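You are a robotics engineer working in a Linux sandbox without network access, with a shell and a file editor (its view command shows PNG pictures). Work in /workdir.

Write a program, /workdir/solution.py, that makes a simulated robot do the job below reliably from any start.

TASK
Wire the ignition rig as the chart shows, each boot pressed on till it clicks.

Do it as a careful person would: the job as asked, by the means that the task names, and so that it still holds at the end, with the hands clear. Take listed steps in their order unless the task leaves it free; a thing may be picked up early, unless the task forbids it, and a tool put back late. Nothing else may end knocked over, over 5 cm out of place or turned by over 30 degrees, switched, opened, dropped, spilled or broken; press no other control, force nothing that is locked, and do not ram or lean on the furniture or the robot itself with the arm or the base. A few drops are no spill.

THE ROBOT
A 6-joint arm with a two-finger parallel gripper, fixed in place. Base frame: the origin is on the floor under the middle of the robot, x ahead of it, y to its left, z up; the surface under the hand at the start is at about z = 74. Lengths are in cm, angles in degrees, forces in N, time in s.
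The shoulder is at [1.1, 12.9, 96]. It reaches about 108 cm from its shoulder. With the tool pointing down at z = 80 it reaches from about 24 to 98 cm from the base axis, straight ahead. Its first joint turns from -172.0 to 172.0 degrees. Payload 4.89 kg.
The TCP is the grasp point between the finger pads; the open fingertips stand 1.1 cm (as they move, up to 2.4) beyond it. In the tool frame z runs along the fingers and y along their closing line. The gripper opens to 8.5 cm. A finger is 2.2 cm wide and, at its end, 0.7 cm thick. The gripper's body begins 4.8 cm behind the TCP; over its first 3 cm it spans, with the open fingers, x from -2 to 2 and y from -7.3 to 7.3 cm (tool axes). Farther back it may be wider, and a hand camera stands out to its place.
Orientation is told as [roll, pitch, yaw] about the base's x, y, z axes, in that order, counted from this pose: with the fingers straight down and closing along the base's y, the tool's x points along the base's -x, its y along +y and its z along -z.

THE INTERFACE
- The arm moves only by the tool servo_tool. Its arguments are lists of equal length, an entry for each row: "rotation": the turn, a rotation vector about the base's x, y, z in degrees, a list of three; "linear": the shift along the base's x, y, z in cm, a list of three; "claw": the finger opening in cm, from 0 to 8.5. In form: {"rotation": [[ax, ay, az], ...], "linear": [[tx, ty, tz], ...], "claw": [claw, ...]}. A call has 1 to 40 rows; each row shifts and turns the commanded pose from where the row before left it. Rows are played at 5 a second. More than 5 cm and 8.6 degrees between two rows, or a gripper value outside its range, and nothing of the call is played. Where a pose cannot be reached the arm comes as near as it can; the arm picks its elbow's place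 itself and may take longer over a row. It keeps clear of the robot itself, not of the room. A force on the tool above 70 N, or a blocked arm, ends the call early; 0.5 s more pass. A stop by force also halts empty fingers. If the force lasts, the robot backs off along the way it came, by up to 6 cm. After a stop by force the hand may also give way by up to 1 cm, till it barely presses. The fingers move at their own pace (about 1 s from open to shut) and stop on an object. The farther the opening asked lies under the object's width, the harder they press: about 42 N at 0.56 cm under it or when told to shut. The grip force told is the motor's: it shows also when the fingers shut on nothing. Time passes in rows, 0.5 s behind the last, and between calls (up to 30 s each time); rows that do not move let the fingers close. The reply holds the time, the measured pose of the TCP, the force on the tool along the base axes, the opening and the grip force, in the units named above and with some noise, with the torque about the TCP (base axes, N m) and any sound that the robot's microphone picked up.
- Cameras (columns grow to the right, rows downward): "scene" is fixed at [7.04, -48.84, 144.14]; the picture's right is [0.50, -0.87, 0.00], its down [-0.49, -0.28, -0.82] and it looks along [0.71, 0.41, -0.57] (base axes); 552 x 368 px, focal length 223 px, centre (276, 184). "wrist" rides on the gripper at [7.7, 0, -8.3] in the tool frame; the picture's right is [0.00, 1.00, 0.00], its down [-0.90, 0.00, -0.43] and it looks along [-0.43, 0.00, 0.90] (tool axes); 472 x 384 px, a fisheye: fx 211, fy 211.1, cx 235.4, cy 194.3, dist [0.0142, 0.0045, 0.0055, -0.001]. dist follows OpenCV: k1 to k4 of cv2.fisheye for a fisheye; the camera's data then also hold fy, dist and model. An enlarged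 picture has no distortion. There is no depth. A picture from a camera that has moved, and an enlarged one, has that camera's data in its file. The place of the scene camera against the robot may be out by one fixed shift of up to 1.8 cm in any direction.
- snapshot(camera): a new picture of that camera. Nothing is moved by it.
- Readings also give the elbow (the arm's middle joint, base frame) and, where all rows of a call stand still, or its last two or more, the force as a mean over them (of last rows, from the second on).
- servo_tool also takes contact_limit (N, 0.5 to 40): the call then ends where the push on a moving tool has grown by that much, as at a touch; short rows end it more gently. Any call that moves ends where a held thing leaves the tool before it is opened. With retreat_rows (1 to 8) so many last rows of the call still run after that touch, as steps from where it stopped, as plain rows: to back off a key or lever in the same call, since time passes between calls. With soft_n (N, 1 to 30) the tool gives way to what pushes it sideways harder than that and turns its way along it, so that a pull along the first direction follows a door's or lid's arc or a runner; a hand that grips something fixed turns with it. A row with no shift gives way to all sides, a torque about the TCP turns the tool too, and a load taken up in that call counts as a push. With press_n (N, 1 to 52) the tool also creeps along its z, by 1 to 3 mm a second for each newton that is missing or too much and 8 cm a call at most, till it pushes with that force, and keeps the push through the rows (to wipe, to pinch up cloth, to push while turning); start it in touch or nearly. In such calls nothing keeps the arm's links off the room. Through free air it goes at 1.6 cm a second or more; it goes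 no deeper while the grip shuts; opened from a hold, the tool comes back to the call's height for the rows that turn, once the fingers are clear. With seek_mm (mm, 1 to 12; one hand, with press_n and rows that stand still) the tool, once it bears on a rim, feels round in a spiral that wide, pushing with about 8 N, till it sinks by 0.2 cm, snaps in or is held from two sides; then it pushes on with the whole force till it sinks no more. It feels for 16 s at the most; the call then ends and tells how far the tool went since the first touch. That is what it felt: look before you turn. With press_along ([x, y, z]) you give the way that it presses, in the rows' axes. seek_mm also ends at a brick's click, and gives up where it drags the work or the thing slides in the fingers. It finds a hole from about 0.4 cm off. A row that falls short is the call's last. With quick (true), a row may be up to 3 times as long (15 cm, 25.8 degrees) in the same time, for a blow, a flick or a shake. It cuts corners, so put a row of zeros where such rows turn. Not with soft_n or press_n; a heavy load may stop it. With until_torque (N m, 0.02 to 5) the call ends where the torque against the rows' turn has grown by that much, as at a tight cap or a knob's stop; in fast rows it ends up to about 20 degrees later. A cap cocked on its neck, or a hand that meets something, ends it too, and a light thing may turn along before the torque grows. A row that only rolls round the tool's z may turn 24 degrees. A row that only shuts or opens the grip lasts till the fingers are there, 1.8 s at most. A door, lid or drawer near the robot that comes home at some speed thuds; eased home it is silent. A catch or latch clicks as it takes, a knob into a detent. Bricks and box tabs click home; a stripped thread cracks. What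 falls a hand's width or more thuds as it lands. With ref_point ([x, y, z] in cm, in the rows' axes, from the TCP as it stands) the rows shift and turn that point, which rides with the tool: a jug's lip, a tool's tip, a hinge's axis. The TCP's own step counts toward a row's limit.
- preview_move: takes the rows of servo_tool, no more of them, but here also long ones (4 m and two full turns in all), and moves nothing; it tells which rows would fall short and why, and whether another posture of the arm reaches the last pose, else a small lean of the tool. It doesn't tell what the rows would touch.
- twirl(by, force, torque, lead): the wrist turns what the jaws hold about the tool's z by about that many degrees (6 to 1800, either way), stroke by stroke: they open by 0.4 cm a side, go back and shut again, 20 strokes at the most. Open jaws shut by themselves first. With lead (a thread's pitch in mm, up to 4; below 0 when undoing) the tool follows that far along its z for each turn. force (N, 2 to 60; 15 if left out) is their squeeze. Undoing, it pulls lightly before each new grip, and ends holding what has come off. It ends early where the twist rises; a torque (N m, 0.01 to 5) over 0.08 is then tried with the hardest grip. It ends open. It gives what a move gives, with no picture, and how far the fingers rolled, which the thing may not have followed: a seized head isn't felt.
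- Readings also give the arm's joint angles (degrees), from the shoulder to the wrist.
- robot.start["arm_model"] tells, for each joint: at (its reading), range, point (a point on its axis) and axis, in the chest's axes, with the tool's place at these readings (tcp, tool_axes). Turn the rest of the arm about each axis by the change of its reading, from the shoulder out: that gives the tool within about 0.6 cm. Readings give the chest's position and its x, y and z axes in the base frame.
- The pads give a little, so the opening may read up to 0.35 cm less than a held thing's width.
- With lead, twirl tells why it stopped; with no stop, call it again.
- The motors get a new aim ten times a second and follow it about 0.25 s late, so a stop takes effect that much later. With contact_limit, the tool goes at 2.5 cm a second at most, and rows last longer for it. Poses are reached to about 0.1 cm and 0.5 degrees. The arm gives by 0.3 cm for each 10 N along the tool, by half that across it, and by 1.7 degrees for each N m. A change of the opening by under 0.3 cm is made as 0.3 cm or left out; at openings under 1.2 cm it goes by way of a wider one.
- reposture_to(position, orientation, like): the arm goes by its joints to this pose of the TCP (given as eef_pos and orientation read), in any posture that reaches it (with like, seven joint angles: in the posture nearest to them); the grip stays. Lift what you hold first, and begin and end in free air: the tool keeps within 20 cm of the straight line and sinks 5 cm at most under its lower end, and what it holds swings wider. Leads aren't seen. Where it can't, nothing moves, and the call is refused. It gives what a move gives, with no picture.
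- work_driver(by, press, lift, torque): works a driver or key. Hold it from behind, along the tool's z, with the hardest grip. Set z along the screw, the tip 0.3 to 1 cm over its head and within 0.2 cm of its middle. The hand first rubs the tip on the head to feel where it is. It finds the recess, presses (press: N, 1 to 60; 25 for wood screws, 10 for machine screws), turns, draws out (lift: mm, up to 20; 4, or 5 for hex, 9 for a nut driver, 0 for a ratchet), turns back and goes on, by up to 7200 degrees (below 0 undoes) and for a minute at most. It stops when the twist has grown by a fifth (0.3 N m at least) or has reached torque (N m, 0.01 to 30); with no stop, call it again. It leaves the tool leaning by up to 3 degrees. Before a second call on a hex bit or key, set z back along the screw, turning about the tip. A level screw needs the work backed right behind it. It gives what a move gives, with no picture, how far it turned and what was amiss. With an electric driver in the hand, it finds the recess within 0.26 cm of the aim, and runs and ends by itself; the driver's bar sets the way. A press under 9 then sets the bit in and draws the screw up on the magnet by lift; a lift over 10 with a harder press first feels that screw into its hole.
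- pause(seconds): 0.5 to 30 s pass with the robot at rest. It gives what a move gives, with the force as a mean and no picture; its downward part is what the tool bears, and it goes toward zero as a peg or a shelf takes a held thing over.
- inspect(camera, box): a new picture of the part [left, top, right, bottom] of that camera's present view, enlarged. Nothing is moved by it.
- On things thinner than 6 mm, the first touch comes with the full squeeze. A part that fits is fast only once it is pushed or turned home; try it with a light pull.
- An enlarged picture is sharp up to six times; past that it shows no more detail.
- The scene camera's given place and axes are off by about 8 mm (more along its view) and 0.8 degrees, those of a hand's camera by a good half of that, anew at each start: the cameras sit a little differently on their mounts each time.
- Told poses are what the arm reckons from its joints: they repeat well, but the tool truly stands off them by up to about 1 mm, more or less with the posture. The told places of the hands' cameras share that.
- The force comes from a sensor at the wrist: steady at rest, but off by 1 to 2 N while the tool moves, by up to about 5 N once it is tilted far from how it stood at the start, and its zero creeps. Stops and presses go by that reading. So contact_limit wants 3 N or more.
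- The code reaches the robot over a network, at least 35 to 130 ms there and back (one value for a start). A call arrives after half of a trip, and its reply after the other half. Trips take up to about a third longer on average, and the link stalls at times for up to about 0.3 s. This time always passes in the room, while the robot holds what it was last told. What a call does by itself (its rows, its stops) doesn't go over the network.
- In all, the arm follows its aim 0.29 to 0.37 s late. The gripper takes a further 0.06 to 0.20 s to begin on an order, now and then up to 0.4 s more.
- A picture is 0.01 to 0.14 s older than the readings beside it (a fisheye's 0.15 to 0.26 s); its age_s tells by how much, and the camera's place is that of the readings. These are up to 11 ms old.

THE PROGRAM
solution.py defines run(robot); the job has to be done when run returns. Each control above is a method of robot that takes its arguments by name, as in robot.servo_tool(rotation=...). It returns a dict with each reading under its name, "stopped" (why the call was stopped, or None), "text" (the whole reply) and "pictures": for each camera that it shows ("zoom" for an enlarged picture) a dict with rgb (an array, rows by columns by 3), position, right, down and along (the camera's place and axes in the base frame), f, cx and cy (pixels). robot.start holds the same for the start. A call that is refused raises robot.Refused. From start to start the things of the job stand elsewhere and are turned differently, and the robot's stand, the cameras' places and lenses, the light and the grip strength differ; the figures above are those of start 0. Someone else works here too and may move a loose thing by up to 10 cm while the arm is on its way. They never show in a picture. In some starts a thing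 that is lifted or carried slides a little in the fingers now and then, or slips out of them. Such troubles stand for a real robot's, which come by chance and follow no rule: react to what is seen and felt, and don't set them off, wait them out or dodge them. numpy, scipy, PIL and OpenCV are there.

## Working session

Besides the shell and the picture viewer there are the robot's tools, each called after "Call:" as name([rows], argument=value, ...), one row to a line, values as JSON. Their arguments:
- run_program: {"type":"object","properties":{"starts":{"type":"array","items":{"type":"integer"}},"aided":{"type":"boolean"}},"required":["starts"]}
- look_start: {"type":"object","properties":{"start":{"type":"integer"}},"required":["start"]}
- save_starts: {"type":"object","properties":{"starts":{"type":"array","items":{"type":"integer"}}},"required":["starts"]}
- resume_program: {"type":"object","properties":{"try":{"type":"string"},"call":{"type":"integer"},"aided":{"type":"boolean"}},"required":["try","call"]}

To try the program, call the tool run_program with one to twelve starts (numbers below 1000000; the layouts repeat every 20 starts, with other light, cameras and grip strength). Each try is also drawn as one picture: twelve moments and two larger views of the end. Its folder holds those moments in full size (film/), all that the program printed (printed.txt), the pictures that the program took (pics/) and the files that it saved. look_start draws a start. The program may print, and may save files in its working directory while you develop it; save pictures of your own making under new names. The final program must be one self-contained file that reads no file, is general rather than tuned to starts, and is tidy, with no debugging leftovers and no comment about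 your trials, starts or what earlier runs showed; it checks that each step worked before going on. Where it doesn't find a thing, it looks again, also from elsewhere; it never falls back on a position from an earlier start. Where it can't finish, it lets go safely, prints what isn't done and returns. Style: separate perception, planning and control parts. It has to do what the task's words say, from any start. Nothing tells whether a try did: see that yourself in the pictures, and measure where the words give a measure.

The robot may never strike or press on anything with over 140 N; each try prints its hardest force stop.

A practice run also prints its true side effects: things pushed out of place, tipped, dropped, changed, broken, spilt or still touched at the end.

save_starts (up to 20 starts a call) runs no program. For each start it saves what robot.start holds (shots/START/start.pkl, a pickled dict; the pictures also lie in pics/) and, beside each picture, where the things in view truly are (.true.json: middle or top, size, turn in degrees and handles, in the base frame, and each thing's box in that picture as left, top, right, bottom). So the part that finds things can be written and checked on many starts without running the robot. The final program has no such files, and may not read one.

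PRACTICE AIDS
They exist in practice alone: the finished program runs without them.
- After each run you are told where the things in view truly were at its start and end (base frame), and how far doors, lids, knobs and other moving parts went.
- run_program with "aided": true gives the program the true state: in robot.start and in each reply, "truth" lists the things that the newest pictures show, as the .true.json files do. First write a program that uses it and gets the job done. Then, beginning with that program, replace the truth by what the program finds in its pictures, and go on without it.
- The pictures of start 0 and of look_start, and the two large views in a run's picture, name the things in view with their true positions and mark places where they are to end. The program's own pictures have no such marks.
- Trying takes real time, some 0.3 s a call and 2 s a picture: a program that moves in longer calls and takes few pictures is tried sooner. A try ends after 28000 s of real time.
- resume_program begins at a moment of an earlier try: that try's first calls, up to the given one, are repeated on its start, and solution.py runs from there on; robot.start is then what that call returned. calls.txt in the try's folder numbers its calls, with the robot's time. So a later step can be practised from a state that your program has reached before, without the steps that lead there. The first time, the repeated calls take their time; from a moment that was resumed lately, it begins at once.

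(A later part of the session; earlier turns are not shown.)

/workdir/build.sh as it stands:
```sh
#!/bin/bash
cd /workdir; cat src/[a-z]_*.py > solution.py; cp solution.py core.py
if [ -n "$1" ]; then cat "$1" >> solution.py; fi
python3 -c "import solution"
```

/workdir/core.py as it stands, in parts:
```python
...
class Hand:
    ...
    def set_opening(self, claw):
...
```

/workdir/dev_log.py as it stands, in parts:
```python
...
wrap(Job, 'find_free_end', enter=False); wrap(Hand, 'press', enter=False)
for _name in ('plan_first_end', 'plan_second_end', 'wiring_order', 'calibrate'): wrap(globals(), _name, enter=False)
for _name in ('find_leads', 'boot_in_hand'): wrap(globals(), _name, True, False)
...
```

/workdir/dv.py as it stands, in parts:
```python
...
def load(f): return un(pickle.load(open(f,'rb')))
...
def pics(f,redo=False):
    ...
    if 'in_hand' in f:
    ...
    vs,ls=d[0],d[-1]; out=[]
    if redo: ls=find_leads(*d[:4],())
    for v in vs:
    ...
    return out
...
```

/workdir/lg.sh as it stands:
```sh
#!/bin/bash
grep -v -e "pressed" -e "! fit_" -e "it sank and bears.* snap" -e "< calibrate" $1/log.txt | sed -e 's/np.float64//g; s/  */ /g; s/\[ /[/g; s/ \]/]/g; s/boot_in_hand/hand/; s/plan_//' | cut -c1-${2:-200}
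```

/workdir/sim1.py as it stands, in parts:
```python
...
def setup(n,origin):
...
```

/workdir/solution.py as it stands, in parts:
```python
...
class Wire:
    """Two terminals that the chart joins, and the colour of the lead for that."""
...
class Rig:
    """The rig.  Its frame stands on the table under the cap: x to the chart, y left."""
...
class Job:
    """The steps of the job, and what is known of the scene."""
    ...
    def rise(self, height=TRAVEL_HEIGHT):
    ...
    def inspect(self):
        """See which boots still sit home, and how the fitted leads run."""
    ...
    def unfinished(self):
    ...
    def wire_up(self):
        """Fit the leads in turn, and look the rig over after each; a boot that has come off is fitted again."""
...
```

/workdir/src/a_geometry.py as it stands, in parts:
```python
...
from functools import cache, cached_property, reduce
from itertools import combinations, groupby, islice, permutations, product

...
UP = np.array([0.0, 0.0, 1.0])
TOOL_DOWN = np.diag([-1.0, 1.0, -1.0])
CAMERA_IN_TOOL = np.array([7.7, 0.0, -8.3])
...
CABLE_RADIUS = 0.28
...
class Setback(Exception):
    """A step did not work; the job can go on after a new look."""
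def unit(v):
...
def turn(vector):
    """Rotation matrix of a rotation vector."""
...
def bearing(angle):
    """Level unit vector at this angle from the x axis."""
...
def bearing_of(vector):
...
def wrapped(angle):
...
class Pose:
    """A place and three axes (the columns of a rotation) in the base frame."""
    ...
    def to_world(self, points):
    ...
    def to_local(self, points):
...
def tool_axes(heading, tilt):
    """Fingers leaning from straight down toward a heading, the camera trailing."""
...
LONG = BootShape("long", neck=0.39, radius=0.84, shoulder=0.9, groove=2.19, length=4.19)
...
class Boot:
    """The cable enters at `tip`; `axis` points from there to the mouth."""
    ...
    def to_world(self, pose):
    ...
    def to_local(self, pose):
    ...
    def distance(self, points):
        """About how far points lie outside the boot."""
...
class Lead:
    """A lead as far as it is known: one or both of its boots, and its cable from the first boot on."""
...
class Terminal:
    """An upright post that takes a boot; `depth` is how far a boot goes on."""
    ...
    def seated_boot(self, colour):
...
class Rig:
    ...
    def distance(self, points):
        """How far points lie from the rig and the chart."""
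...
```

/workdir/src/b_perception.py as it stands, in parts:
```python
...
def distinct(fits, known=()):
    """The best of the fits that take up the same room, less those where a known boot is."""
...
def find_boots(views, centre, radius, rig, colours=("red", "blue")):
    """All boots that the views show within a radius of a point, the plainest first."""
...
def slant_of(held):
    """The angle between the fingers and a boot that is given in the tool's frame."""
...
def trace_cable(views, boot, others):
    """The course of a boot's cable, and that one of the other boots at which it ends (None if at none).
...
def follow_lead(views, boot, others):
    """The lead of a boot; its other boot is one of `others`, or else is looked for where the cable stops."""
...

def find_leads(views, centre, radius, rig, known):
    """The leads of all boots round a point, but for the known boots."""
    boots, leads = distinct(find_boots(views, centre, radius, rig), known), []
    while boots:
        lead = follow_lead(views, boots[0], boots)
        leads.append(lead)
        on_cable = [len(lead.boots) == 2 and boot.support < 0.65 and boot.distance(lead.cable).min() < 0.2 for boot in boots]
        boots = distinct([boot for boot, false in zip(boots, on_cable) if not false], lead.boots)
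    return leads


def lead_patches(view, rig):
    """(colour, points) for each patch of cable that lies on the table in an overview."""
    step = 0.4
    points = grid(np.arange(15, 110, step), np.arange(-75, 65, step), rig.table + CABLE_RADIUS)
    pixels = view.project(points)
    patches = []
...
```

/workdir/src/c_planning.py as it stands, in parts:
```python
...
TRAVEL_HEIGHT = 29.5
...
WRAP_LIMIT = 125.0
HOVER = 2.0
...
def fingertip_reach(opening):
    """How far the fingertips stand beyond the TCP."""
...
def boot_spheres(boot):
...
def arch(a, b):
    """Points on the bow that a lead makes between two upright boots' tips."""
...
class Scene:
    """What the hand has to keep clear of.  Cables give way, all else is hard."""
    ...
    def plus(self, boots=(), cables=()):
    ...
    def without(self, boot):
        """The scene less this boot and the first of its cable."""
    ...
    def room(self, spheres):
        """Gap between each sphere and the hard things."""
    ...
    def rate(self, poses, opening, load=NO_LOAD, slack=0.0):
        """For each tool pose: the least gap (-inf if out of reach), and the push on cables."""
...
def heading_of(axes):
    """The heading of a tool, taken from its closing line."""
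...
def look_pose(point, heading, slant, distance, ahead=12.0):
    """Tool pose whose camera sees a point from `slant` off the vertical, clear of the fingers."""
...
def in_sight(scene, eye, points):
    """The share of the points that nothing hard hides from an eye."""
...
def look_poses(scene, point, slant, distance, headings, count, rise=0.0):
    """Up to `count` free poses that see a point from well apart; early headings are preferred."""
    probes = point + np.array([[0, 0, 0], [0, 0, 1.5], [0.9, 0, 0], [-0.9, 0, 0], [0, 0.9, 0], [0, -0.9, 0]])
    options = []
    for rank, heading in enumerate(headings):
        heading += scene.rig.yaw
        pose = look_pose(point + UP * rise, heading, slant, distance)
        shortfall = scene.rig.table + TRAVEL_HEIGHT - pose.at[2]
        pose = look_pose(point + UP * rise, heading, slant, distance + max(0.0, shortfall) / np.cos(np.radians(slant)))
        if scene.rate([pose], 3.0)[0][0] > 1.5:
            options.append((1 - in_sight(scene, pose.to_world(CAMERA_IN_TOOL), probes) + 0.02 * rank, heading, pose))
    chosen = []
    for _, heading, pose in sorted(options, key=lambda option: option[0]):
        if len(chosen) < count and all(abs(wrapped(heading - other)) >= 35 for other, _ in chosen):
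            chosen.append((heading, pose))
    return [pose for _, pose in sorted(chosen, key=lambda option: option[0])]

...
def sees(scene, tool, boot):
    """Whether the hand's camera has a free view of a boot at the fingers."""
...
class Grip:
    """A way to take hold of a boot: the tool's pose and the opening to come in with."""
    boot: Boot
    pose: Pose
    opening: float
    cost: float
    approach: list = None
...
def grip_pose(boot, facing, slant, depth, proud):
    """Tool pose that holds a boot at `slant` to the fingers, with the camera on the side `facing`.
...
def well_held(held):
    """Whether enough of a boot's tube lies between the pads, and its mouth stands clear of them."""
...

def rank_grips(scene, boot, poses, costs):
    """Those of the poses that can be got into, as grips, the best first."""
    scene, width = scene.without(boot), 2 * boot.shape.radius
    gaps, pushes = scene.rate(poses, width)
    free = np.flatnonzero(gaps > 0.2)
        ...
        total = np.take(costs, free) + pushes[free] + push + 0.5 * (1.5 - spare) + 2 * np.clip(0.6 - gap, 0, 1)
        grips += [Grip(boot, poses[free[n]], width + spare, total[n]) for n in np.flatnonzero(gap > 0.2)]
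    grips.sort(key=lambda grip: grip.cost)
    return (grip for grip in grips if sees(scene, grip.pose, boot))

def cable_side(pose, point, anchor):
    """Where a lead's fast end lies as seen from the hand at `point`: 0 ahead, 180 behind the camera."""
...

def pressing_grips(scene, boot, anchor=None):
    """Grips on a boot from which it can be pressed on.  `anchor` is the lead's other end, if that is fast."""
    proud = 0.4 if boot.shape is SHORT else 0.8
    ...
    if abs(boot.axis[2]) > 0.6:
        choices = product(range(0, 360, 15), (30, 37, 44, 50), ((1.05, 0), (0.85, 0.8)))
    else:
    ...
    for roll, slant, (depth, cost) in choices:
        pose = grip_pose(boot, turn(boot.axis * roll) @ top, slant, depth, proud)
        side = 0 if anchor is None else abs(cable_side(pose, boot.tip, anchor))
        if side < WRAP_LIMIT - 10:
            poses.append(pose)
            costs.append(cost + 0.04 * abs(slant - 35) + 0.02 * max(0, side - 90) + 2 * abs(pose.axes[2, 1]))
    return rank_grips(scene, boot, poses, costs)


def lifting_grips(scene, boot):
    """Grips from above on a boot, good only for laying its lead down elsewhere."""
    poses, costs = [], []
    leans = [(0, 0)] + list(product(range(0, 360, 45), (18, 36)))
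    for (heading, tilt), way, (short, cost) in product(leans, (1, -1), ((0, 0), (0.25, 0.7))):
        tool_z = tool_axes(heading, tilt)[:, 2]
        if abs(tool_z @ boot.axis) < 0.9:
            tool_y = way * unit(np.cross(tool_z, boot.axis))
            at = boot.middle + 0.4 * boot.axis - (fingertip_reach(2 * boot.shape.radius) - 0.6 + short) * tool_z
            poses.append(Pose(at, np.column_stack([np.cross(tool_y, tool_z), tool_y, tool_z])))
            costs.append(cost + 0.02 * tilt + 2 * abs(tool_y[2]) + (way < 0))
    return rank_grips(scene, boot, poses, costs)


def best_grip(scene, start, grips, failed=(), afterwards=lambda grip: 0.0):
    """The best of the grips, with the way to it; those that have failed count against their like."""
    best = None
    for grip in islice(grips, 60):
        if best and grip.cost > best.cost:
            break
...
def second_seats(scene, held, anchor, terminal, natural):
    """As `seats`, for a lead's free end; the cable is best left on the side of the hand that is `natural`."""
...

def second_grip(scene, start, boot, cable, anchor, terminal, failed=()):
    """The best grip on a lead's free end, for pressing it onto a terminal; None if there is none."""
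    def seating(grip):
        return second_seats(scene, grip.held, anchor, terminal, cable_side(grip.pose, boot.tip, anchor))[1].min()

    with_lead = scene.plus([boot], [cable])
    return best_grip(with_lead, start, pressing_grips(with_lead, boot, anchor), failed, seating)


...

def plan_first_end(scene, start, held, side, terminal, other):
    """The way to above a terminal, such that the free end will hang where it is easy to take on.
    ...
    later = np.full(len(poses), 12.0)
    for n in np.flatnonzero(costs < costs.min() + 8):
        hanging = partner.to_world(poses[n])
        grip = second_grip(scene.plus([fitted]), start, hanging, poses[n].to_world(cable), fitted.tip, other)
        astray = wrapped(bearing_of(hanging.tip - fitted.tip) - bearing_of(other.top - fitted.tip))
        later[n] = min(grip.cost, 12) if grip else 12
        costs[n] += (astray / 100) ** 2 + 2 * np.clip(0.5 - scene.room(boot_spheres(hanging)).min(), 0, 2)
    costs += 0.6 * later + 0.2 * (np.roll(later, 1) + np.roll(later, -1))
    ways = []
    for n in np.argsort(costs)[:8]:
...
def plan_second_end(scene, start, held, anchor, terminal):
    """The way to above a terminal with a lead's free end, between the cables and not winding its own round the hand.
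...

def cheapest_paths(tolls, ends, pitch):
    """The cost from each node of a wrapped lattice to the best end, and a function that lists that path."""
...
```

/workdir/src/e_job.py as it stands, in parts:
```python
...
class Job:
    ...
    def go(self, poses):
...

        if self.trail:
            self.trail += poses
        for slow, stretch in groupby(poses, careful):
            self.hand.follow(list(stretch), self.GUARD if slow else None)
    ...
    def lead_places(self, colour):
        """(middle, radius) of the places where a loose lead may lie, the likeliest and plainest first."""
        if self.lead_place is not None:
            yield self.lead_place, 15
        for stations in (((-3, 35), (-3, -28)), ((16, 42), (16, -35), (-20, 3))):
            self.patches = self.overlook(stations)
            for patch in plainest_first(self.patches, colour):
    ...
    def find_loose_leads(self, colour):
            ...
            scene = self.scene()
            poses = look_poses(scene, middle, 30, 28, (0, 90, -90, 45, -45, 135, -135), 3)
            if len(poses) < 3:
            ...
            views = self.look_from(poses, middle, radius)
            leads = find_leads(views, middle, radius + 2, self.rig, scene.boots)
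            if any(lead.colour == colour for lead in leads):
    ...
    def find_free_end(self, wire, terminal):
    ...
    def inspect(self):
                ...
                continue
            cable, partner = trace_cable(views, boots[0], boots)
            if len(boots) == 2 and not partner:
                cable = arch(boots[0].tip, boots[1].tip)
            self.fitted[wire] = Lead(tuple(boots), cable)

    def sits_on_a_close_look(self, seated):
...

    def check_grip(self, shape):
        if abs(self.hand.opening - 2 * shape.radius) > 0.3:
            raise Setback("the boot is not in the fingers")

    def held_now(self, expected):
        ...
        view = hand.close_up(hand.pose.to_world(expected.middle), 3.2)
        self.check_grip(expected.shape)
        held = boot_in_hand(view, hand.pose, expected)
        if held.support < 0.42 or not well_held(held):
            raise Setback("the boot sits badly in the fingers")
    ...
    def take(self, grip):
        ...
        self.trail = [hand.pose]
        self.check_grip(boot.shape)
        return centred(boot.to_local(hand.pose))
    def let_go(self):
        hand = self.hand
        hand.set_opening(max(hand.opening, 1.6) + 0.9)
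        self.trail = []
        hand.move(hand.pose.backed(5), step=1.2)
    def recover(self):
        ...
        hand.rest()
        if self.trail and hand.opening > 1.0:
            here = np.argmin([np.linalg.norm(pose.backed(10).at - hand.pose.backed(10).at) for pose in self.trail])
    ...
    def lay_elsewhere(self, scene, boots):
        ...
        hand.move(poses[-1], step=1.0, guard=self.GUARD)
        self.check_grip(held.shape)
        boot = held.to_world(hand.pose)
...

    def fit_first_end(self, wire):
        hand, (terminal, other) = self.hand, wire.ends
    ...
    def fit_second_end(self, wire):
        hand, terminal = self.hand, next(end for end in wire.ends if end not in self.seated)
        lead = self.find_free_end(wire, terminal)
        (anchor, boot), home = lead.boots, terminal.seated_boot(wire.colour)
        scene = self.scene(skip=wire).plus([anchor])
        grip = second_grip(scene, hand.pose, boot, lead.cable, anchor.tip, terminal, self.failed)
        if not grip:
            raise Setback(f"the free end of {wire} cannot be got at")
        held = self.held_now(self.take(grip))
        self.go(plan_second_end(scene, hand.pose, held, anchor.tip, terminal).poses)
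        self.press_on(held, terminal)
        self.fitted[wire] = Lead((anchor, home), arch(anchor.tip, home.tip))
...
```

```bash
cd /workdir && python3 - <<'EOF'
import re
def sub(path, old, new, count=1):
    s=open(path).read(); assert s.count(old)>=1, (path, old[:60]); assert count!=1 or s.count(old)==1, ('many', old[:60]); open(path,'w').write(s.replace(old,new))
P='src/c_planning.py'; J='src/e_job.py'; B='src/b_perception.py'
sub(P,'''    options = []
    for rank, heading in enumerate(headings):
        heading += scene.rig.yaw
        pose = look_pose(point + UP * rise, heading, slant, distance)
        shortfall = scene.rig.table + TRAVEL_HEIGHT - pose.at[2]
        pose = look_pose(point + UP * rise, heading, slant, distance + max(0.0, shortfall) / np.cos(np.radians(slant)))
        if scene.rate([pose], 3.0)[0][0] > 1.5:
            options.append((1 - in_sight(scene, pose.to_world(CAMERA_IN_TOOL), probes) + 0.02 * rank, heading, pose))
    chosen = []
    for _, heading, pose in sorted(options, key=lambda option: option[0]):
        if len(chosen) < count and all(abs(wrapped(heading - other)) >= 35 for other, _ in chosen):
''','''    outward, options = bearing_of(point - scene.arm.base), []
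    for (rank, heading), change in product(enumerate(headings), (0, 12, -12, 24)):
        pose = look_pose(point + UP * rise, outward + heading, slant + change, distance)
        farther = max(0.0, scene.rig.table + TRAVEL_HEIGHT - pose.at[2]) / np.cos(np.radians(slant + change))
        pose = look_pose(point + UP * rise, outward + heading, slant + change, distance + farther)
        if slant + change < 60 and scene.rate([pose], 3.0)[0][0] > 1.5:
            hidden = 1 - in_sight(scene, pose.to_world(CAMERA_IN_TOOL), probes)
            options.append((hidden + 0.02 * rank + 0.01 * abs(change), heading, pose))
    chosen = []
    for _, heading, pose in sorted(options, key=lambda option: option[0]):
        if len(chosen) < count and all(abs(wrapped(heading - other)) >= 30 for other, _ in chosen):
''')
sub(P,'''    """A way to take hold of a boot: the tool's pose and the opening to come in with."""
    boot: Boot
    pose: Pose
    opening: float
''','''    """A way to take hold of a boot: the tool's pose, the width between the pads and the opening to come in with."""
    boot: Boot
    pose: Pose
    width: float
    opening: float
''')
sub(P,'''def rank_grips(scene, boot, poses, costs):
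    """Those of the poses that can be got into, as grips, the best first."""
    scene, width = scene.without(boot), 2 * boot.shape.radius
''','''def rank_grips(scene, boot, width, poses, costs):
    """Those of the poses that can be got into, as grips, the best first."""
    scene = scene.without(boot)
''')
sub(P,'Grip(boot, poses[free[n]], width + spare, total[n])','Grip(boot, poses[free[n]], width, width + spare, total[n])')
sub(P,'choices = product(range(0, 360, 15), (30, 37, 44, 50)','choices = product(range(0, 360, 10), (30, 37, 44, 50)')
sub(P,'''+ 2 * abs(pose.axes[2, 1]))
    return rank_grips(scene, boot, poses, costs)
''','''+ 2 * abs(pose.axes[2, 1]))
    return rank_grips(scene, boot, 2 * boot.shape.radius, poses, costs)
''')
s=open(P).read(); a=s.index('def lifting_grips'); b=s.index('def best_grip')
s=s[:a]+'''def lifting_grips(scene, boot):
    """Grips on a boot or on the cable just behind it, good only for putting it elsewhere."""
    def grips_at(point, width, toll):
        poses, costs = [], []
        leans = [(0, 0)] + list(product(range(0, 360, 20), (18, 36, 54)))
        for (heading, tilt), way, (short, cost) in product(leans, (1, -1), ((0, 0), (0.25, 0.7))):
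            tool_z = tool_axes(heading, tilt)[:, 2]
            tool_y = way * unit(np.cross(tool_z, boot.axis))
            if abs(tool_z @ boot.axis) < 0.9:
                at = point - (fingertip_reach(width) - 0.6 + short) * tool_z
                poses.append(Pose(at, np.column_stack([np.cross(tool_y, tool_z), tool_y, tool_z])))
                costs.append(toll + cost + 0.02 * tilt + 2 * abs(tool_y[2]) + (way < 0))
        return rank_grips(scene, boot, width, poses, costs)

    return merge(grips_at(boot.middle + 0.4 * boot.axis, 2 * boot.shape.radius, 0),
                 grips_at(boot.tip - 2.2 * boot.axis, 2 * CABLE_RADIUS, 2), key=lambda grip: grip.cost)


'''+s[b:]
a=s.index('def plan_first_end'); 
s=s.replace('''    for n in np.flatnonzero(costs < costs.min() + 8):
        hanging = partner.to_world(poses[n])
        grip = second_grip(scene.plus([fitted]), start, hanging, poses[n].to_world(cable), fitted.tip, other)
        astray = wrapped(bearing_of(hanging.tip - fitted.tip) - bearing_of(other.top - fitted.tip))
        later[n] = min(grip.cost, 12) if grip else 12
''','''    for n in np.flatnonzero(costs < costs.min() + 8):
        hanging = partner.to_world(poses[n])
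        close = replace(hanging, tip=hanging.tip + 0.15 * (fitted.tip - hanging.tip) * [1, 1, -0.5])
        grips = [second_grip(scene.plus([fitted]), start, boot, poses[n].to_world(cable), fitted.tip, other)
                 for boot in (hanging, close)]
        astray = wrapped(bearing_of(hanging.tip - fitted.tip) - bearing_of(other.top - fitted.tip))
        later[n] = np.mean([min(grip.cost, 12) if grip else 12 for grip in grips])
''')
s=s.replace('''def cheapest_paths(''','''def plan_parking(scene, start, lead, terminal, failed):
    """A grip on a lead's free end, and the way to a place in the air where it is easy to take for a terminal."""
    (anchor, boot), options = lead.boots, []
    for angle in range(0, 360, 30):
        hanging = replace(boot, tip=anchor.tip + 7 * bearing(angle) - 2 * UP, axis=-UP)
        grip = second_grip(scene, start, hanging, arch(anchor.tip, hanging.tip), anchor.tip, terminal)
        place = Terminal("free place", boot.shape, hanging.mouth + 2 * bearing(angle) - HOVER * UP, 0.0)
        if grip and scene.room(boot_spheres(hanging)).min() > 1 and np.linalg.norm(hanging.tip - boot.tip) > 3:
            options.append((grip.cost + 0.2 * np.linalg.norm(hanging.tip - boot.tip), place))
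    with_lead = scene.plus([boot], [lead.cable])
    for _, place in sorted(options, key=lambda option: option[0])[:4]:
        grip = second_grip(scene, start, boot, lead.cable, anchor.tip, place, failed, lifting_grips)
        with suppress(Setback):
            if grip:
                return grip, plan_second_end(scene, grip.pose, grip.held, anchor.tip, place)
    raise Setback("the free end of a lead cannot be got at")


def cheapest_paths(''')
s=s.replace('''    with_lead = scene.plus([boot], [lead.cable])
    for _, place''','''    for _, place''')
s=s.replace('''def second_grip(scene, start, boot, cable, anchor, terminal, failed=()):
    """The best grip on a lead's free end, for pressing it onto a terminal; None if there is none."""
    def seating(grip):
        return second_seats(scene, grip.held, anchor, terminal, cable_side(grip.pose, boot.tip, anchor))[1].min()

    with_lead = scene.plus([boot], [cable])
    return best_grip(with_lead, start, pressing_grips(with_lead, boot, anchor), failed, seating)
''','''def second_grip(scene, start, boot, cable, anchor, terminal, failed=(), kind=pressing_grips):
    """The best grip of a kind on a lead's free end, for bringing it to a terminal; None if there is none."""
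    def side(grip):
        return cable_side(grip.pose, boot.tip, anchor)

    def seating(grip):
        return second_seats(scene, grip.held, anchor, terminal, side(grip))[1].min() + 0.02 * max(0, abs(side(grip)) - 90)

    with_lead = scene.plus([boot], [cable])
    grips = (grip for grip in kind(with_lead, boot) if abs(side(grip)) < WRAP_LIMIT - 10)
    return best_grip(with_lead, start, grips, failed, seating)
''')
s=s.replace('''def pressing_grips(scene, boot, anchor=None):
    """Grips on a boot from which it can be pressed on.  `anchor` is the lead's other end, if that is fast."""''','''def pressing_grips(scene, boot):
    """Grips on a boot from which it can be pressed on."""''')
s=s.replace('''        pose = grip_pose(boot, turn(boot.axis * roll) @ top, slant, depth, proud)
        side = 0 if anchor is None else abs(cable_side(pose, boot.tip, anchor))
        if side < WRAP_LIMIT - 10:
            poses.append(pose)
            costs.append(cost + 0.04 * abs(slant - 35) + 0.02 * max(0, side - 90) + 2 * abs(pose.axes[2, 1]))
''','''        poses.append(grip_pose(boot, turn(boot.axis * roll) @ top, slant, depth, proud))
        costs.append(cost + 0.04 * abs(slant - 35) + 2 * abs(poses[-1].axes[2, 1]))
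''')
s=s.replace('''    return (grip for grip in grips if sees(scene, grip.pose, boot))''','''    return (grip for grip in grips if sees(scene, grip.pose, boot))''')
open(P,'w').write(s)
sub('src/a_geometry.py','from itertools import','from heapq import merge\nfrom itertools import')
sub(J,'''    def check_grip(self, shape):
        if abs(self.hand.opening - 2 * shape.radius) > 0.3:
            raise Setback("the boot is not in the fingers")
''','''    def check_grip(self, width):
        if not width - 0.4 < self.hand.opening < width + 0.3:
            raise Setback("the lead is not in the fingers")
''')
sub(J,'self.check_grip(expected.shape)','self.check_grip(2 * expected.shape.radius)')
sub(J,'''        if held.support < 0.42 or not well_held(held):''','''        plain = held.support > (0.28 if np.linalg.norm(held.tip - expected.tip) < 0.4 else 0.42)
        if not (plain and well_held(held)):''')
sub(J,'self.check_grip(boot.shape)','self.check_grip(grip.width)')
sub(J,'self.check_grip(held.shape)','self.check_grip(grip.width)')
sub(J,'''        hand.set_opening(max(hand.opening, 1.6) + 0.9)
        self.trail = []''','''        if self.trail:
            hand.set_opening(max(hand.opening, 1.0) + 0.9)
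        self.trail = []''')
sub(J,'if self.trail and hand.opening > 1.0:','if self.trail and hand.opening > 0.15:')
sub(J,'''        lead = self.find_free_end(wire, terminal)
        (anchor, boot), home = lead.boots, terminal.seated_boot(wire.colour)
        scene = self.scene(skip=wire).plus([anchor])
        grip = second_grip(scene, hand.pose, boot, lead.cable, anchor.tip, terminal, self.failed)
        if not grip:
            raise Setback(f"the free end of {wire} cannot be got at")
        held = self.held_now(self.take(grip))
        self.go(plan_second_end(scene, hand.pose, held, anchor.tip, terminal).poses)
''','''        anchor, home = self.fitted[wire].boots[0], terminal.seated_boot(wire.colour)
        scene = self.scene(skip=wire).plus([anchor])
        held = self.pick_up_free_end(scene, wire, terminal)
        self.go(plan_second_end(scene, hand.pose, held, anchor.tip, terminal).poses)
''')
sub(J,'''    def fit_first_end(self, wire):''','''    def pick_up_free_end(self, scene, wire, terminal):
        """Take the free boot of a wire's lead, if need be after moving it into the open; gives it in the tool's frame."""
        hand = self.hand
        for _ in range(3):
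            lead = self.find_free_end(wire, terminal)
            anchor, boot = lead.boots
            grip = second_grip(scene, hand.pose, boot, lead.cable, anchor.tip, terminal, self.failed)
            if grip:
                return self.held_now(self.take(grip))
            grip, way = plan_parking(scene, hand.pose, lead, terminal, self.failed)
            held = self.take(grip)
            self.go(way.poses)
            parked = held.to_world(hand.pose)
            self.fitted[wire] = Lead((anchor, parked), arch(anchor.tip, parked.tip))
            self.let_go()
        raise Setback(f"the free end of {wire} cannot be got at")

    def fit_first_end(self, wire):''')
sub(J,'''            cable, partner = trace_cable(views, boots[0], boots)
            if len(boots) == 2 and not partner:
                cable = arch(boots[0].tip, boots[1].tip)
            self.fitted[wire] = Lead(tuple(boots), cable)
''','''            if len(boots) == 1:
                self.fitted[wire] = follow_lead(views, boots[0], [])
                continue
            cable, partner = trace_cable(views, boots[0], boots)
            self.fitted[wire] = Lead(tuple(boots), cable if partner else arch(boots[0].tip, boots[1].tip))
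''')
sub(J,'''        if self.lead_place is not None:
            yield self.lead_place, 15
''','''        if self.lead_place is not None:
            place, self.lead_place = self.lead_place, None
            yield place, 15
''')
sub(J,'''(0, 90, -90, 45, -45, 135, -135), 3)''','''(0, 90, -90, 45, -45, 135, -135, 30, -30), 3)''')
sub(J,'leads = find_leads(views, middle, radius + 2, self.rig, scene.boots)','leads = find_leads(views, middle, radius + 2, self.rig, list(self.fitted.values()))')
sub(B,'''def find_leads(views, centre, radius, rig, known):
    """The leads of all boots round a point, but for the known boots."""
    boots, leads = distinct(find_boots(views, centre, radius, rig), known), []
    while boots:
        lead = follow_lead(views, boots[0], boots)
        leads.append(lead)
        on_cable = [len(lead.boots) == 2 and boot.support < 0.65 and boot.distance(lead.cable).min() < 0.2 for boot in boots]
        boots = distinct([boot for boot, false in zip(boots, on_cable) if not false], lead.boots)
    return leads
''','''def find_leads(views, centre, radius, rig, known):
    """The leads of all plain boots round a point, but for the known leads."""
    def apart_from(lead, boots):
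        """The boots that are neither a lead's own nor a trick of the light on its cable."""
        return distinct([boot for boot in boots if boot.support > 0.65 or boot.distance(lead.cable).min() > 0.2], lead.boots)

    boots, leads = find_boots(views, centre, radius, rig), []
    for lead in known:
        boots = apart_from(lead, boots)
    while boots:
        lead = follow_lead(views, boots[0], boots)
        if len(lead.boots) == 2 or boots[0].support > 0.68:
            leads.append(lead)
        boots = apart_from(lead, boots) if len(lead.boots) == 2 else boots[1:]
    return leads
''')
EOF
./build.sh dev_log.py && sed -i 's/ls=find_leads(\*d\[:4\],())/ls=find_leads(*d[:5])/' dv.py && sed -i "s/for _name in ('plan_first_end', /for _name in ('plan_parking', 'plan_first_end', /" dev_log.py && ./build.sh dev_log.py && cat > sim2.py <<'EOF'
from dv import *
from sim1 import setup
import time
d=load('runs/021_start4/find_free_end_0356.pkl'); rig=d[3]; leads=d[-1]
arm,_=setup(4,(71.7,-18.45))
lead=leads[-1]; anchor,boot=lead.boots
scene=Scene(arm,rig,tuple(b for l in leads[:-1] for b in l.boots),np.concatenate([l.cable for l in leads[:-1]])).plus([anchor])
term=rig.terminals['rear right tower']
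start=Pose(rig.frame.to_world([-5,0,34]),TOOL_DOWN)
t=time.time(); print(second_grip(scene,start,boot,lead.cable,anchor.tip,term),time.time()-t)
g,w=plan_parking(scene,start,lead,term,()); print(g.width,g.opening,g.cost,heading_of(g.pose.axes),slant_of(g.held),w.cost,g.held.to_world(w.poses[-1]).to_local(rig.frame),heading_of(w.poses[-1].axes),time.time()-t)
sc=Scene(arm,rig,(),np.zeros((0,3)))
for r in (30,36,45,60,80,95,100,105,110):
  for a in (-40,40):
    p=arm.base*[1,1,0]+r*bearing(a)+UP*74.3
    ps=look_poses(sc,p,30,28,(0, 90, -90, 45, -45, 135, -135, 30, -30),3)
    n=[]
    for h in (0,90,180,270):
        b=Boot(LONG,'red',p+UP*.55,bearing(h)); n.append([bool(best_grip(sc,start,k(sc,b))) for k in (pressing_grips,lifting_grips)])
    print(r,a,[round(heading_of(q.axes)) for q in ps],np.array(n,int).T.tolist())
EOF
python3 sim2.py
```

```text
None 0.04837226867675781
0.56 2.06 4.477835656434717 67.58807313552444 48.505709661166854 0.7778949780901687 Boot(shape=BootShape(name='short', neck=0.39, radius=0.94, shoulder=0.9, groove=1.8, length=3.18), colour='red', tip=array([ 4.2, -4.8,  9.3]), axis=array([ 0.,  0., -1.]), support=0.7920853561825223) 60.01120009146899 9.268296241760254
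30 -40 [-130, 5, 50] [[0, 1, 1, 0], [1, 1, 1, 1]]
30 40 [-50, 85, 130] [[0, 0, 1, 1], [1, 1, 1, 1]]
36 -40 [-130, -40, 50] [[0, 1, 1, 1], [1, 1, 1, 1]]
36 40 [-50, 40, 130] [[0, 1, 1, 1], [1, 1, 1, 1]]
45 -40 [-130, -40, 50] [[1, 1, 1, 1], [1, 1, 1, 1]]
45 40 [-50, 40, 130] [[1, 1, 1, 1], [1, 1, 1, 1]]
60 -40 [-130, -40, 50] [[1, 1, 1, 1], [1, 1, 1, 1]]
60 40 [-50, 40, 130] [[1, 1, 1, 1], [1, 1, 1, 1]]
80 -40 [-130, -40, 50] [[1, 0, 0, 1], [1, 1, 1, 1]]
80 40 [-50, 40, 130] [[1, 1, 0, 0], [1, 1, 1, 1]]
95 -40 [-85, -40, 5] [[1, 0, 0, 1], [1, 1, 1, 1]]
95 40 [-5, 40, 85] [[1, 1, 0, 0], [1, 1, 1, 1]]
100 -40 [-70, -40, -10] [[1, 0, 0, 0], [0, 0, 0, 0]]
100 40 [10, 40, 70] [[1, 1, 0, 0], [0, 0, 0, 0]]
105 -40 [-85, -40, 5] [[0, 0, 0, 0], [0, 0, 0, 0]]
105 40 [-5, 40, 85] [[0, 0, 0, 0], [0, 0, 0, 0]]
110 -40 [-70, -40, -10] [[0, 0, 0, 0], [0, 0, 0, 0]]
110 40 [10, 40, 70] [[0, 0, 0, 0], [0, 0, 0, 0]]
```

```bash
cd /workdir && sed -i 's/product(leans, (1, -1), ((0, 0), (0.25, 0.7)))/product(leans, (1, -1), ((0, 0), (0.25, 0.7), (0.5, 1.5)))/' src/c_planning.py && ./build.sh dev_log.py && python3 sim2.py | tail -8 && (timeout 500 python3 sim1.py 12b3 > s3a.txt & timeout 500 python3 sim1.py 12b34 1 12 12b > s3b.txt; wait; cat s3a.txt s3b.txt)
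cat > dev_resume.py <<'EOF'

def _resume(robot):
    import glob
    robot.start["pictures"] = robot.snapshot(camera="wrist")["pictures"]
    job = Job(robot)
    job.rig = Rig(*RIG); job.hand.mount = np.array(MOUNT)
    T = job.rig.terminals
    W = {'1': Wire('red', (T['plug 1'], T['rear left tower'])), '2': Wire('red', (T['plug 2'], T['front left tower'])),
         '3': Wire('red', (T['plug 3'], T['rear right tower'])), '4': Wire('red', (T['plug 4'], T['front right tower'])), 'b': Wire('blue', (T['coil'], T['centre tower']))}
    job.wires = [W[k] for k in '12b34']
    for k in DONE:
        w = W[k]; bs = tuple(e.seated_boot(w.colour) for e in w.ends); job.seated |= set(w.ends); job.fitted[w] = Lead(bs, arch(bs[0].tip, bs[1].tip))
    for k in HALF:
        w = W[k]; b = w.ends[0].seated_boot(w.colour); job.seated.add(w.ends[0]); job.fitted[w] = Lead((b,), np.array([b.tip, b.tip + UP]))
    if job.fitted: job.inspect()
    job.wire_up(); job.rise()
    print(job.unfinished())
_run = _resume
EOF
cat > mkresume.py <<'EOF'
import sys,glob,pickle,subprocess,numpy as np
run,done,half=sys.argv[1:4]
d=pickle.load(open(sorted(glob.glob(run+'/find_leads*'))[0],'rb'))
open('dev_tmp.py','w').write(open('dev_log.py').read()+f"\nRIG=({[float(x) for x in d[3][1]]},{float(d[3][2])}); MOUNT={[float(x) for x in d[0][0][2]]}; DONE='{done}'; HALF='{half}'\n"+open('dev_resume.py').read())
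subprocess.run(['./build.sh','dev_tmp.py'])
EOF
python3 mkresume.py runs/021_start4 12b 3 && tail -22 solution.py | head -4
```

```text
95 -40 [-85, -40, 5] [[1, 0, 0, 1], [1, 1, 1, 1]]
95 40 [-5, 40, 85] [[1, 1, 0, 0], [1, 1, 1, 1]]
100 -40 [-70, -40, -10] [[1, 0, 0, 0], [1, 1, 1, 1]]
100 40 [10, 40, 70] [[1, 1, 0, 0], [1, 1, 1, 1]]
105 -40 [-85, -40, 5] [[0, 0, 0, 0], [0, 0, 0, 0]]
105 40 [-5, 40, 85] [[0, 0, 0, 0], [0, 0, 0, 0]]
110 -40 [-70, -40, -10] [[0, 0, 0, 0], [0, 0, 0, 0]]
110 40 [10, 40, 70] [[0, 0, 0, 0], [0, 0, 0, 0]]
12b  3 side+1: first h  90 cost  6.4 | grip h 100 sl50 op2.7 cost  2.3 push 0.0 | carry cost  0.7 push 0.0 top 13 h 105  t 3 1
12b  3 side-1: first h  75 cost  6.3 | grip h-100 sl37 op3.4 cost  1.8 push 0.0 | carry cost  2.4 push 0.0 top 23 h 105  t 2 1
12b3 4 side+1: first h  60 cost  2.3 | grip h  50 sl37 op3.4 cost  0.9 push 0.0 | carry cost  0.6 push 0.0 top 13 h  15  t 4 1
12b3 4 side-1: first h  15 cost  4.0 | grip h  71 sl37 op3.4 cost  1.1 push 0.0 | carry cost  1.1 push 0.0 top 13 h  15  t 9 1
     1 side+1: first h  75 cost  2.3 | grip h -69 sl37 op3.4 cost  0.8 push 0.0 | carry cost  0.9 push 0.0 top 13 h  45  t 8 1
     1 side-1: first h -60 cost  2.3 | grip h  20 sl37 op3.4 cost  1.0 push 0.0 | carry cost  0.4 push 0.0 top 13 h  45  t 5 1
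1    2 side+1: first h  90 cost  3.8 | grip h -60 sl37 op3.4 cost  1.5 push 0.0 | carry cost  0.7 push 0.0 top 13 h -15  t 1 1
1    2 side-1: first h  75 cost  5.9 | grip h  80 sl30 op3.4 cost  1.5 push 0.2 | carry cost  1.3 push 0.0 top 16 h -15  t 2 1
12   b side+1: first h  30 cost  5.7 | grip h -60 sl37 op3.4 cost  0.3 push 0.0 | carry cost  1.1 push 0.1 top 17 h  90  t 6 2
12   b side-1: first h -60 cost  3.7 | grip h  30 sl37 op3.4 cost  0.3 push 0.0 | carry cost  0.6 push 0.1 top 17 h  90  t 5 1
        L(traceback.format_exc()[-900:]); print(traceback.format_exc()[-150:])
    print('calls', _n[0], 'cpu', round(time.process_time()))

RIG=([71.68038437916435, -18.452800954529398, 74.00530963635194],0.01120009146899189); MOUNT=[0.04594748689683616, -0.6564376399320723, -0.04378961916477163, -0.34570270732591746, -0.46730954140673003, 0.08170212711747138]; DONE='12b'; HALF='3'
```

Call:
resume_program(try="021_start4", call=369, aided=true)

```text
start 4: the program ran to its end; ended at 1025 s after 80 calls; force stops 1, the hardest at 84 N; side effects: ig lead is still touched; ig lead is still touched; picture: runs/022_start4/film.png
truly, at the start (base frame, cm): blue coil lead middle [60.3, 12.9, 74.4]; short tower boot middle [59.8, 3.8, 74.9], turned -69.0 degrees; short tower boot middle [64.1, 4.6, 74.9], turned -98.0 degrees; red plug lead middle [80.4, 17.9, 74.4]; short tower boot middle [74.3, 10.8, 74.9], turned -112.0 degrees; long plug boot middle [78.4, 9.2, 74.8], turned -118.0 degrees; red plug lead middle [97.0, 15.3, 74.4]; short tower boot middle [90.3, 8.8, 74.9], turned -117.0 degrees; long plug boot middle [94.3, 6.8, 74.8], turned -123.0 degrees; red plug lead middle [60.3, -45.4, 74.4]; short tower boot middle [56.7, -36.9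, 74.9], turned -76.0 degrees; long plug boot middle [61.1, -36.6, 74.8], turned -29.0 degrees; red plug lead middle [90.2, -48.3, 74.4]; short tower boot middle [87.9, -39.3, 74.9], turned -84.0 degrees; long plug boot middle [92.3, -39.7, 74.8], turned -38.0 degrees
truly, at the end (base frame, cm): blue coil lead middle [71.1, -11.9, 92.7]; short tower boot middle [71.7, -18.5, 83.8], turned -16.0 degrees; short tower boot middle [71.0, -4.5, 85.2], turned -134.0 degrees; red plug lead middle [74.6, -10.9, 90.4]; short tower boot middle [69.4, -16.0, 82.7], turned -34.0 degrees; long plug boot middle [83.4, -11.2, 83.3], turned -90.0 degrees; red plug lead middle [80.0, -17.5, 90.2]; short tower boot middle [80.1, -17.6, 80.1], turned -105.0 degrees; long plug boot middle [83.7, -18.8, 83.3], turned -106.0 degrees; red plug lead middle [76.4, -8.9, 90.6]; short tower boot middle [74.0, -16.0, 82.8], turned 9.0 degrees; long plug boot middle [83.5, -3.7, 83.4], turned -60.0 degrees; red plug lead middle [90.2, -48.3, 74.4]; short tower boot middle [87.9, -39.3, 74.9], turned -84.0 degrees; long plug boot middle [92.3, -39.7, 74.8], turned -38.0 degrees
the commanded pose now lies on the row's line, as far along as the tool got).
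Trying again: the hand did not get where it was sent (stopped in row 1: the force on the tool changed by as much as was asked; the commanded pose now lies on the row's line, as far along as the tool got).
Trying again: the hand did not get where it was sent (stopped in row 1: the force on the tool changed by as much as was asked; the commanded pose now lies on the row's line, as far along as the tool got).
Trying again: the hand did not get where it was sent (stopped in row 1: the force on the tool changed by as much as was asked; the commanded pose now lies on the row's line, as far along as the tool got).
Trying again: the hand did not get where it was sent (stopped in row 1: the force on the tool changed by as much as was asked; the commanded pose now lies on the row's line, as far along as the tool got).
Trying again: the hand did not get where it was sent (stopped in row 1: the force on the tool changed by as much as was asked; the commanded pose now lies on the row's line, as far along as the tool got).
Trying again: the hand did not get where it was sent (stopped in row 1: the force on the tool changed by as much as was asked; the commanded pose now lies on the row's line, as far along as the tool got).
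Trying again: the hand did not get where it was sent (stopped in row 1: the force on the tool changed by as much as was asked; the commanded pose now lies on the row's line, as far along as the tool got).
Trying again: the hand did not get where it was sent (stopped in row 1: the force on the tool changed by as much as was asked; the commanded pose now lies on the row's line, as far along as the tool got).
Trying again: the hand did not get where it was sent (stopped in row 1: the force on the tool changed by as much as was asked; the commanded pose now lies on the row's line, as far along as the tool got).
Trying again: the hand did not get where it was sent (stopped in row 1: the force on the tool changed by as much as was asked; the commanded pose now lies on the row's line, as far along as the tool got).
Trying again: the hand did not get where it was sent (stopped in row 1: the force on the tool changed by as much as was asked; the commanded pose now lies on the row's line, as far along as the tool got).
stopped in row 1: the force on the tool changed by as much as was asked; the commanded pose now lies on the row's line, as far along as the tool got)

calls 80 cpu 83
```

```bash
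cd /workdir && ./lg.sh runs/022_start4 200 | head -24; sed -n 370,410p runs/022_start4/calls.txt | cut -c1-120
```

```text
[13] inspect seated 7 ['2:29/21', '2:30/22', '2:31/24', '2:30/23']
[13] > fit_second_end plug 3
[22] < find_free_end {<rl [83.68 -18.75 83.2] [-0. -0. -1.] s1.00> <rs [80.01 -17.76 79.99] [0.2 0.02 -0.98] s0.88> L30}
[22] > take grip 108.1 op2.7 sl30 P([79.9 -16.5 81.5] h-100) <rs [-0.41 0. 1.9] [0.5 0. 0.87] s0.88>
[33] < hand <rs [-0.6 0. 1.83] [0.51 0. 0.86] s0.60>
[33] < second_end way 55.5 top 23 to P([74. -22.2 87.2] h90)
[34] reply servo_tool stopped in row 9: the force on the tool changed by as much as was asked; the commanded pose now lies on the ro None [-2.1, 1.8, -0.9]
[34] > recover
[39] reply servo_tool stopped in row 3: the force on the tool changed by as much as was asked; the commanded pose now lies on the ro None [1.8, -1.0, -3.8]
[39] inspect seated 7 ['2:29/21', '2:30/22', '2:31/24', '2:30/23']
[39] > fit_second_end plug 3
[40] reply servo_tool stopped in row 2: the force on the tool changed by as much as was asked; the commanded pose now lies on the ro None [2.7, -3.0, -6.2]
[40] ! find_free_end the hand did not get where it was sent (stopped in row 2: the force on the tool changed by as much as was asked; the commanded pose now lies on the row's line, as far along as the
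[40] > recover
[42] reply servo_tool stopped in row 6: the force on the tool passed its limit at 84 N (the readings are from after the stop); the c None [4.8, -3.2, -7.6]
[43] reply servo_tool stopped in row 1: the force on the tool changed by as much as was asked; the commanded pose now lies on the ro None [4.1, -3.1, -7.8]
[43] inspect seated 7 ['2:29/21', '2:30/22', '2:31/24', '2:30/23']
[43] > fit_second_end plug 3
[44] reply servo_tool stopped in row 1: the force on the tool changed by as much as was asked; the commanded pose now lies on the ro None [4.7, -3.6, -8.6]
[44] ! find_free_end the hand did not get where it was sent (stopped in row 1: the force on the tool changed by as much as was asked; the commanded pose now lies on the row's line, as far along as the
[44] > recover
[46] reply servo_tool stopped in row 1: the force on the tool changed by as much as was asked; the commanded pose now lies on the ro None [5.0, -2.9, -7.9]
[46] inspect seated 7 ['2:29/21', '2:30/22', '2:31/24', '2:30/23']
[46] > fit_second_end plug 3
370 868.5 s snapshot
371 872.3 s servo_tool
372 873.4 s pause
373 873.5 s inspect
374 875.9 s servo_tool
375 877.0 s pause
376 877.1 s inspect
377 879.5 s servo_tool
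378 880.6 s pause
379 880.7 s inspect
380 883.3 s servo_tool
381 884.4 s pause
382 884.5 s inspect
383 892.2 s servo_tool
384 893.3 s pause
385 893.4 s inspect
386 896.0 s servo_tool
387 897.1 s pause
388 897.2 s inspect
389 899.7 s servo_tool
390 900.8 s pause
391 900.9 s inspect
392 932.3 s servo_tool
393 937.4 s servo_tool
394 944.6 s servo_tool
395 945.7 s pause
396 945.8 s inspect
397 948.8 s servo_tool
398 950.0 s servo_tool
399 951.1 s servo_tool
400 953.0 s servo_tool
401 954.2 s pause
402 954.3 s inspect
403 958.5 s servo_tool
404 959.6 s pause
405 962.5 s servo_tool
406 964.0 s servo_tool
407 966.0 s servo_tool
408 968.4 s servo_tool
409 970.0 s servo_tool
410 971.1 s pause
```

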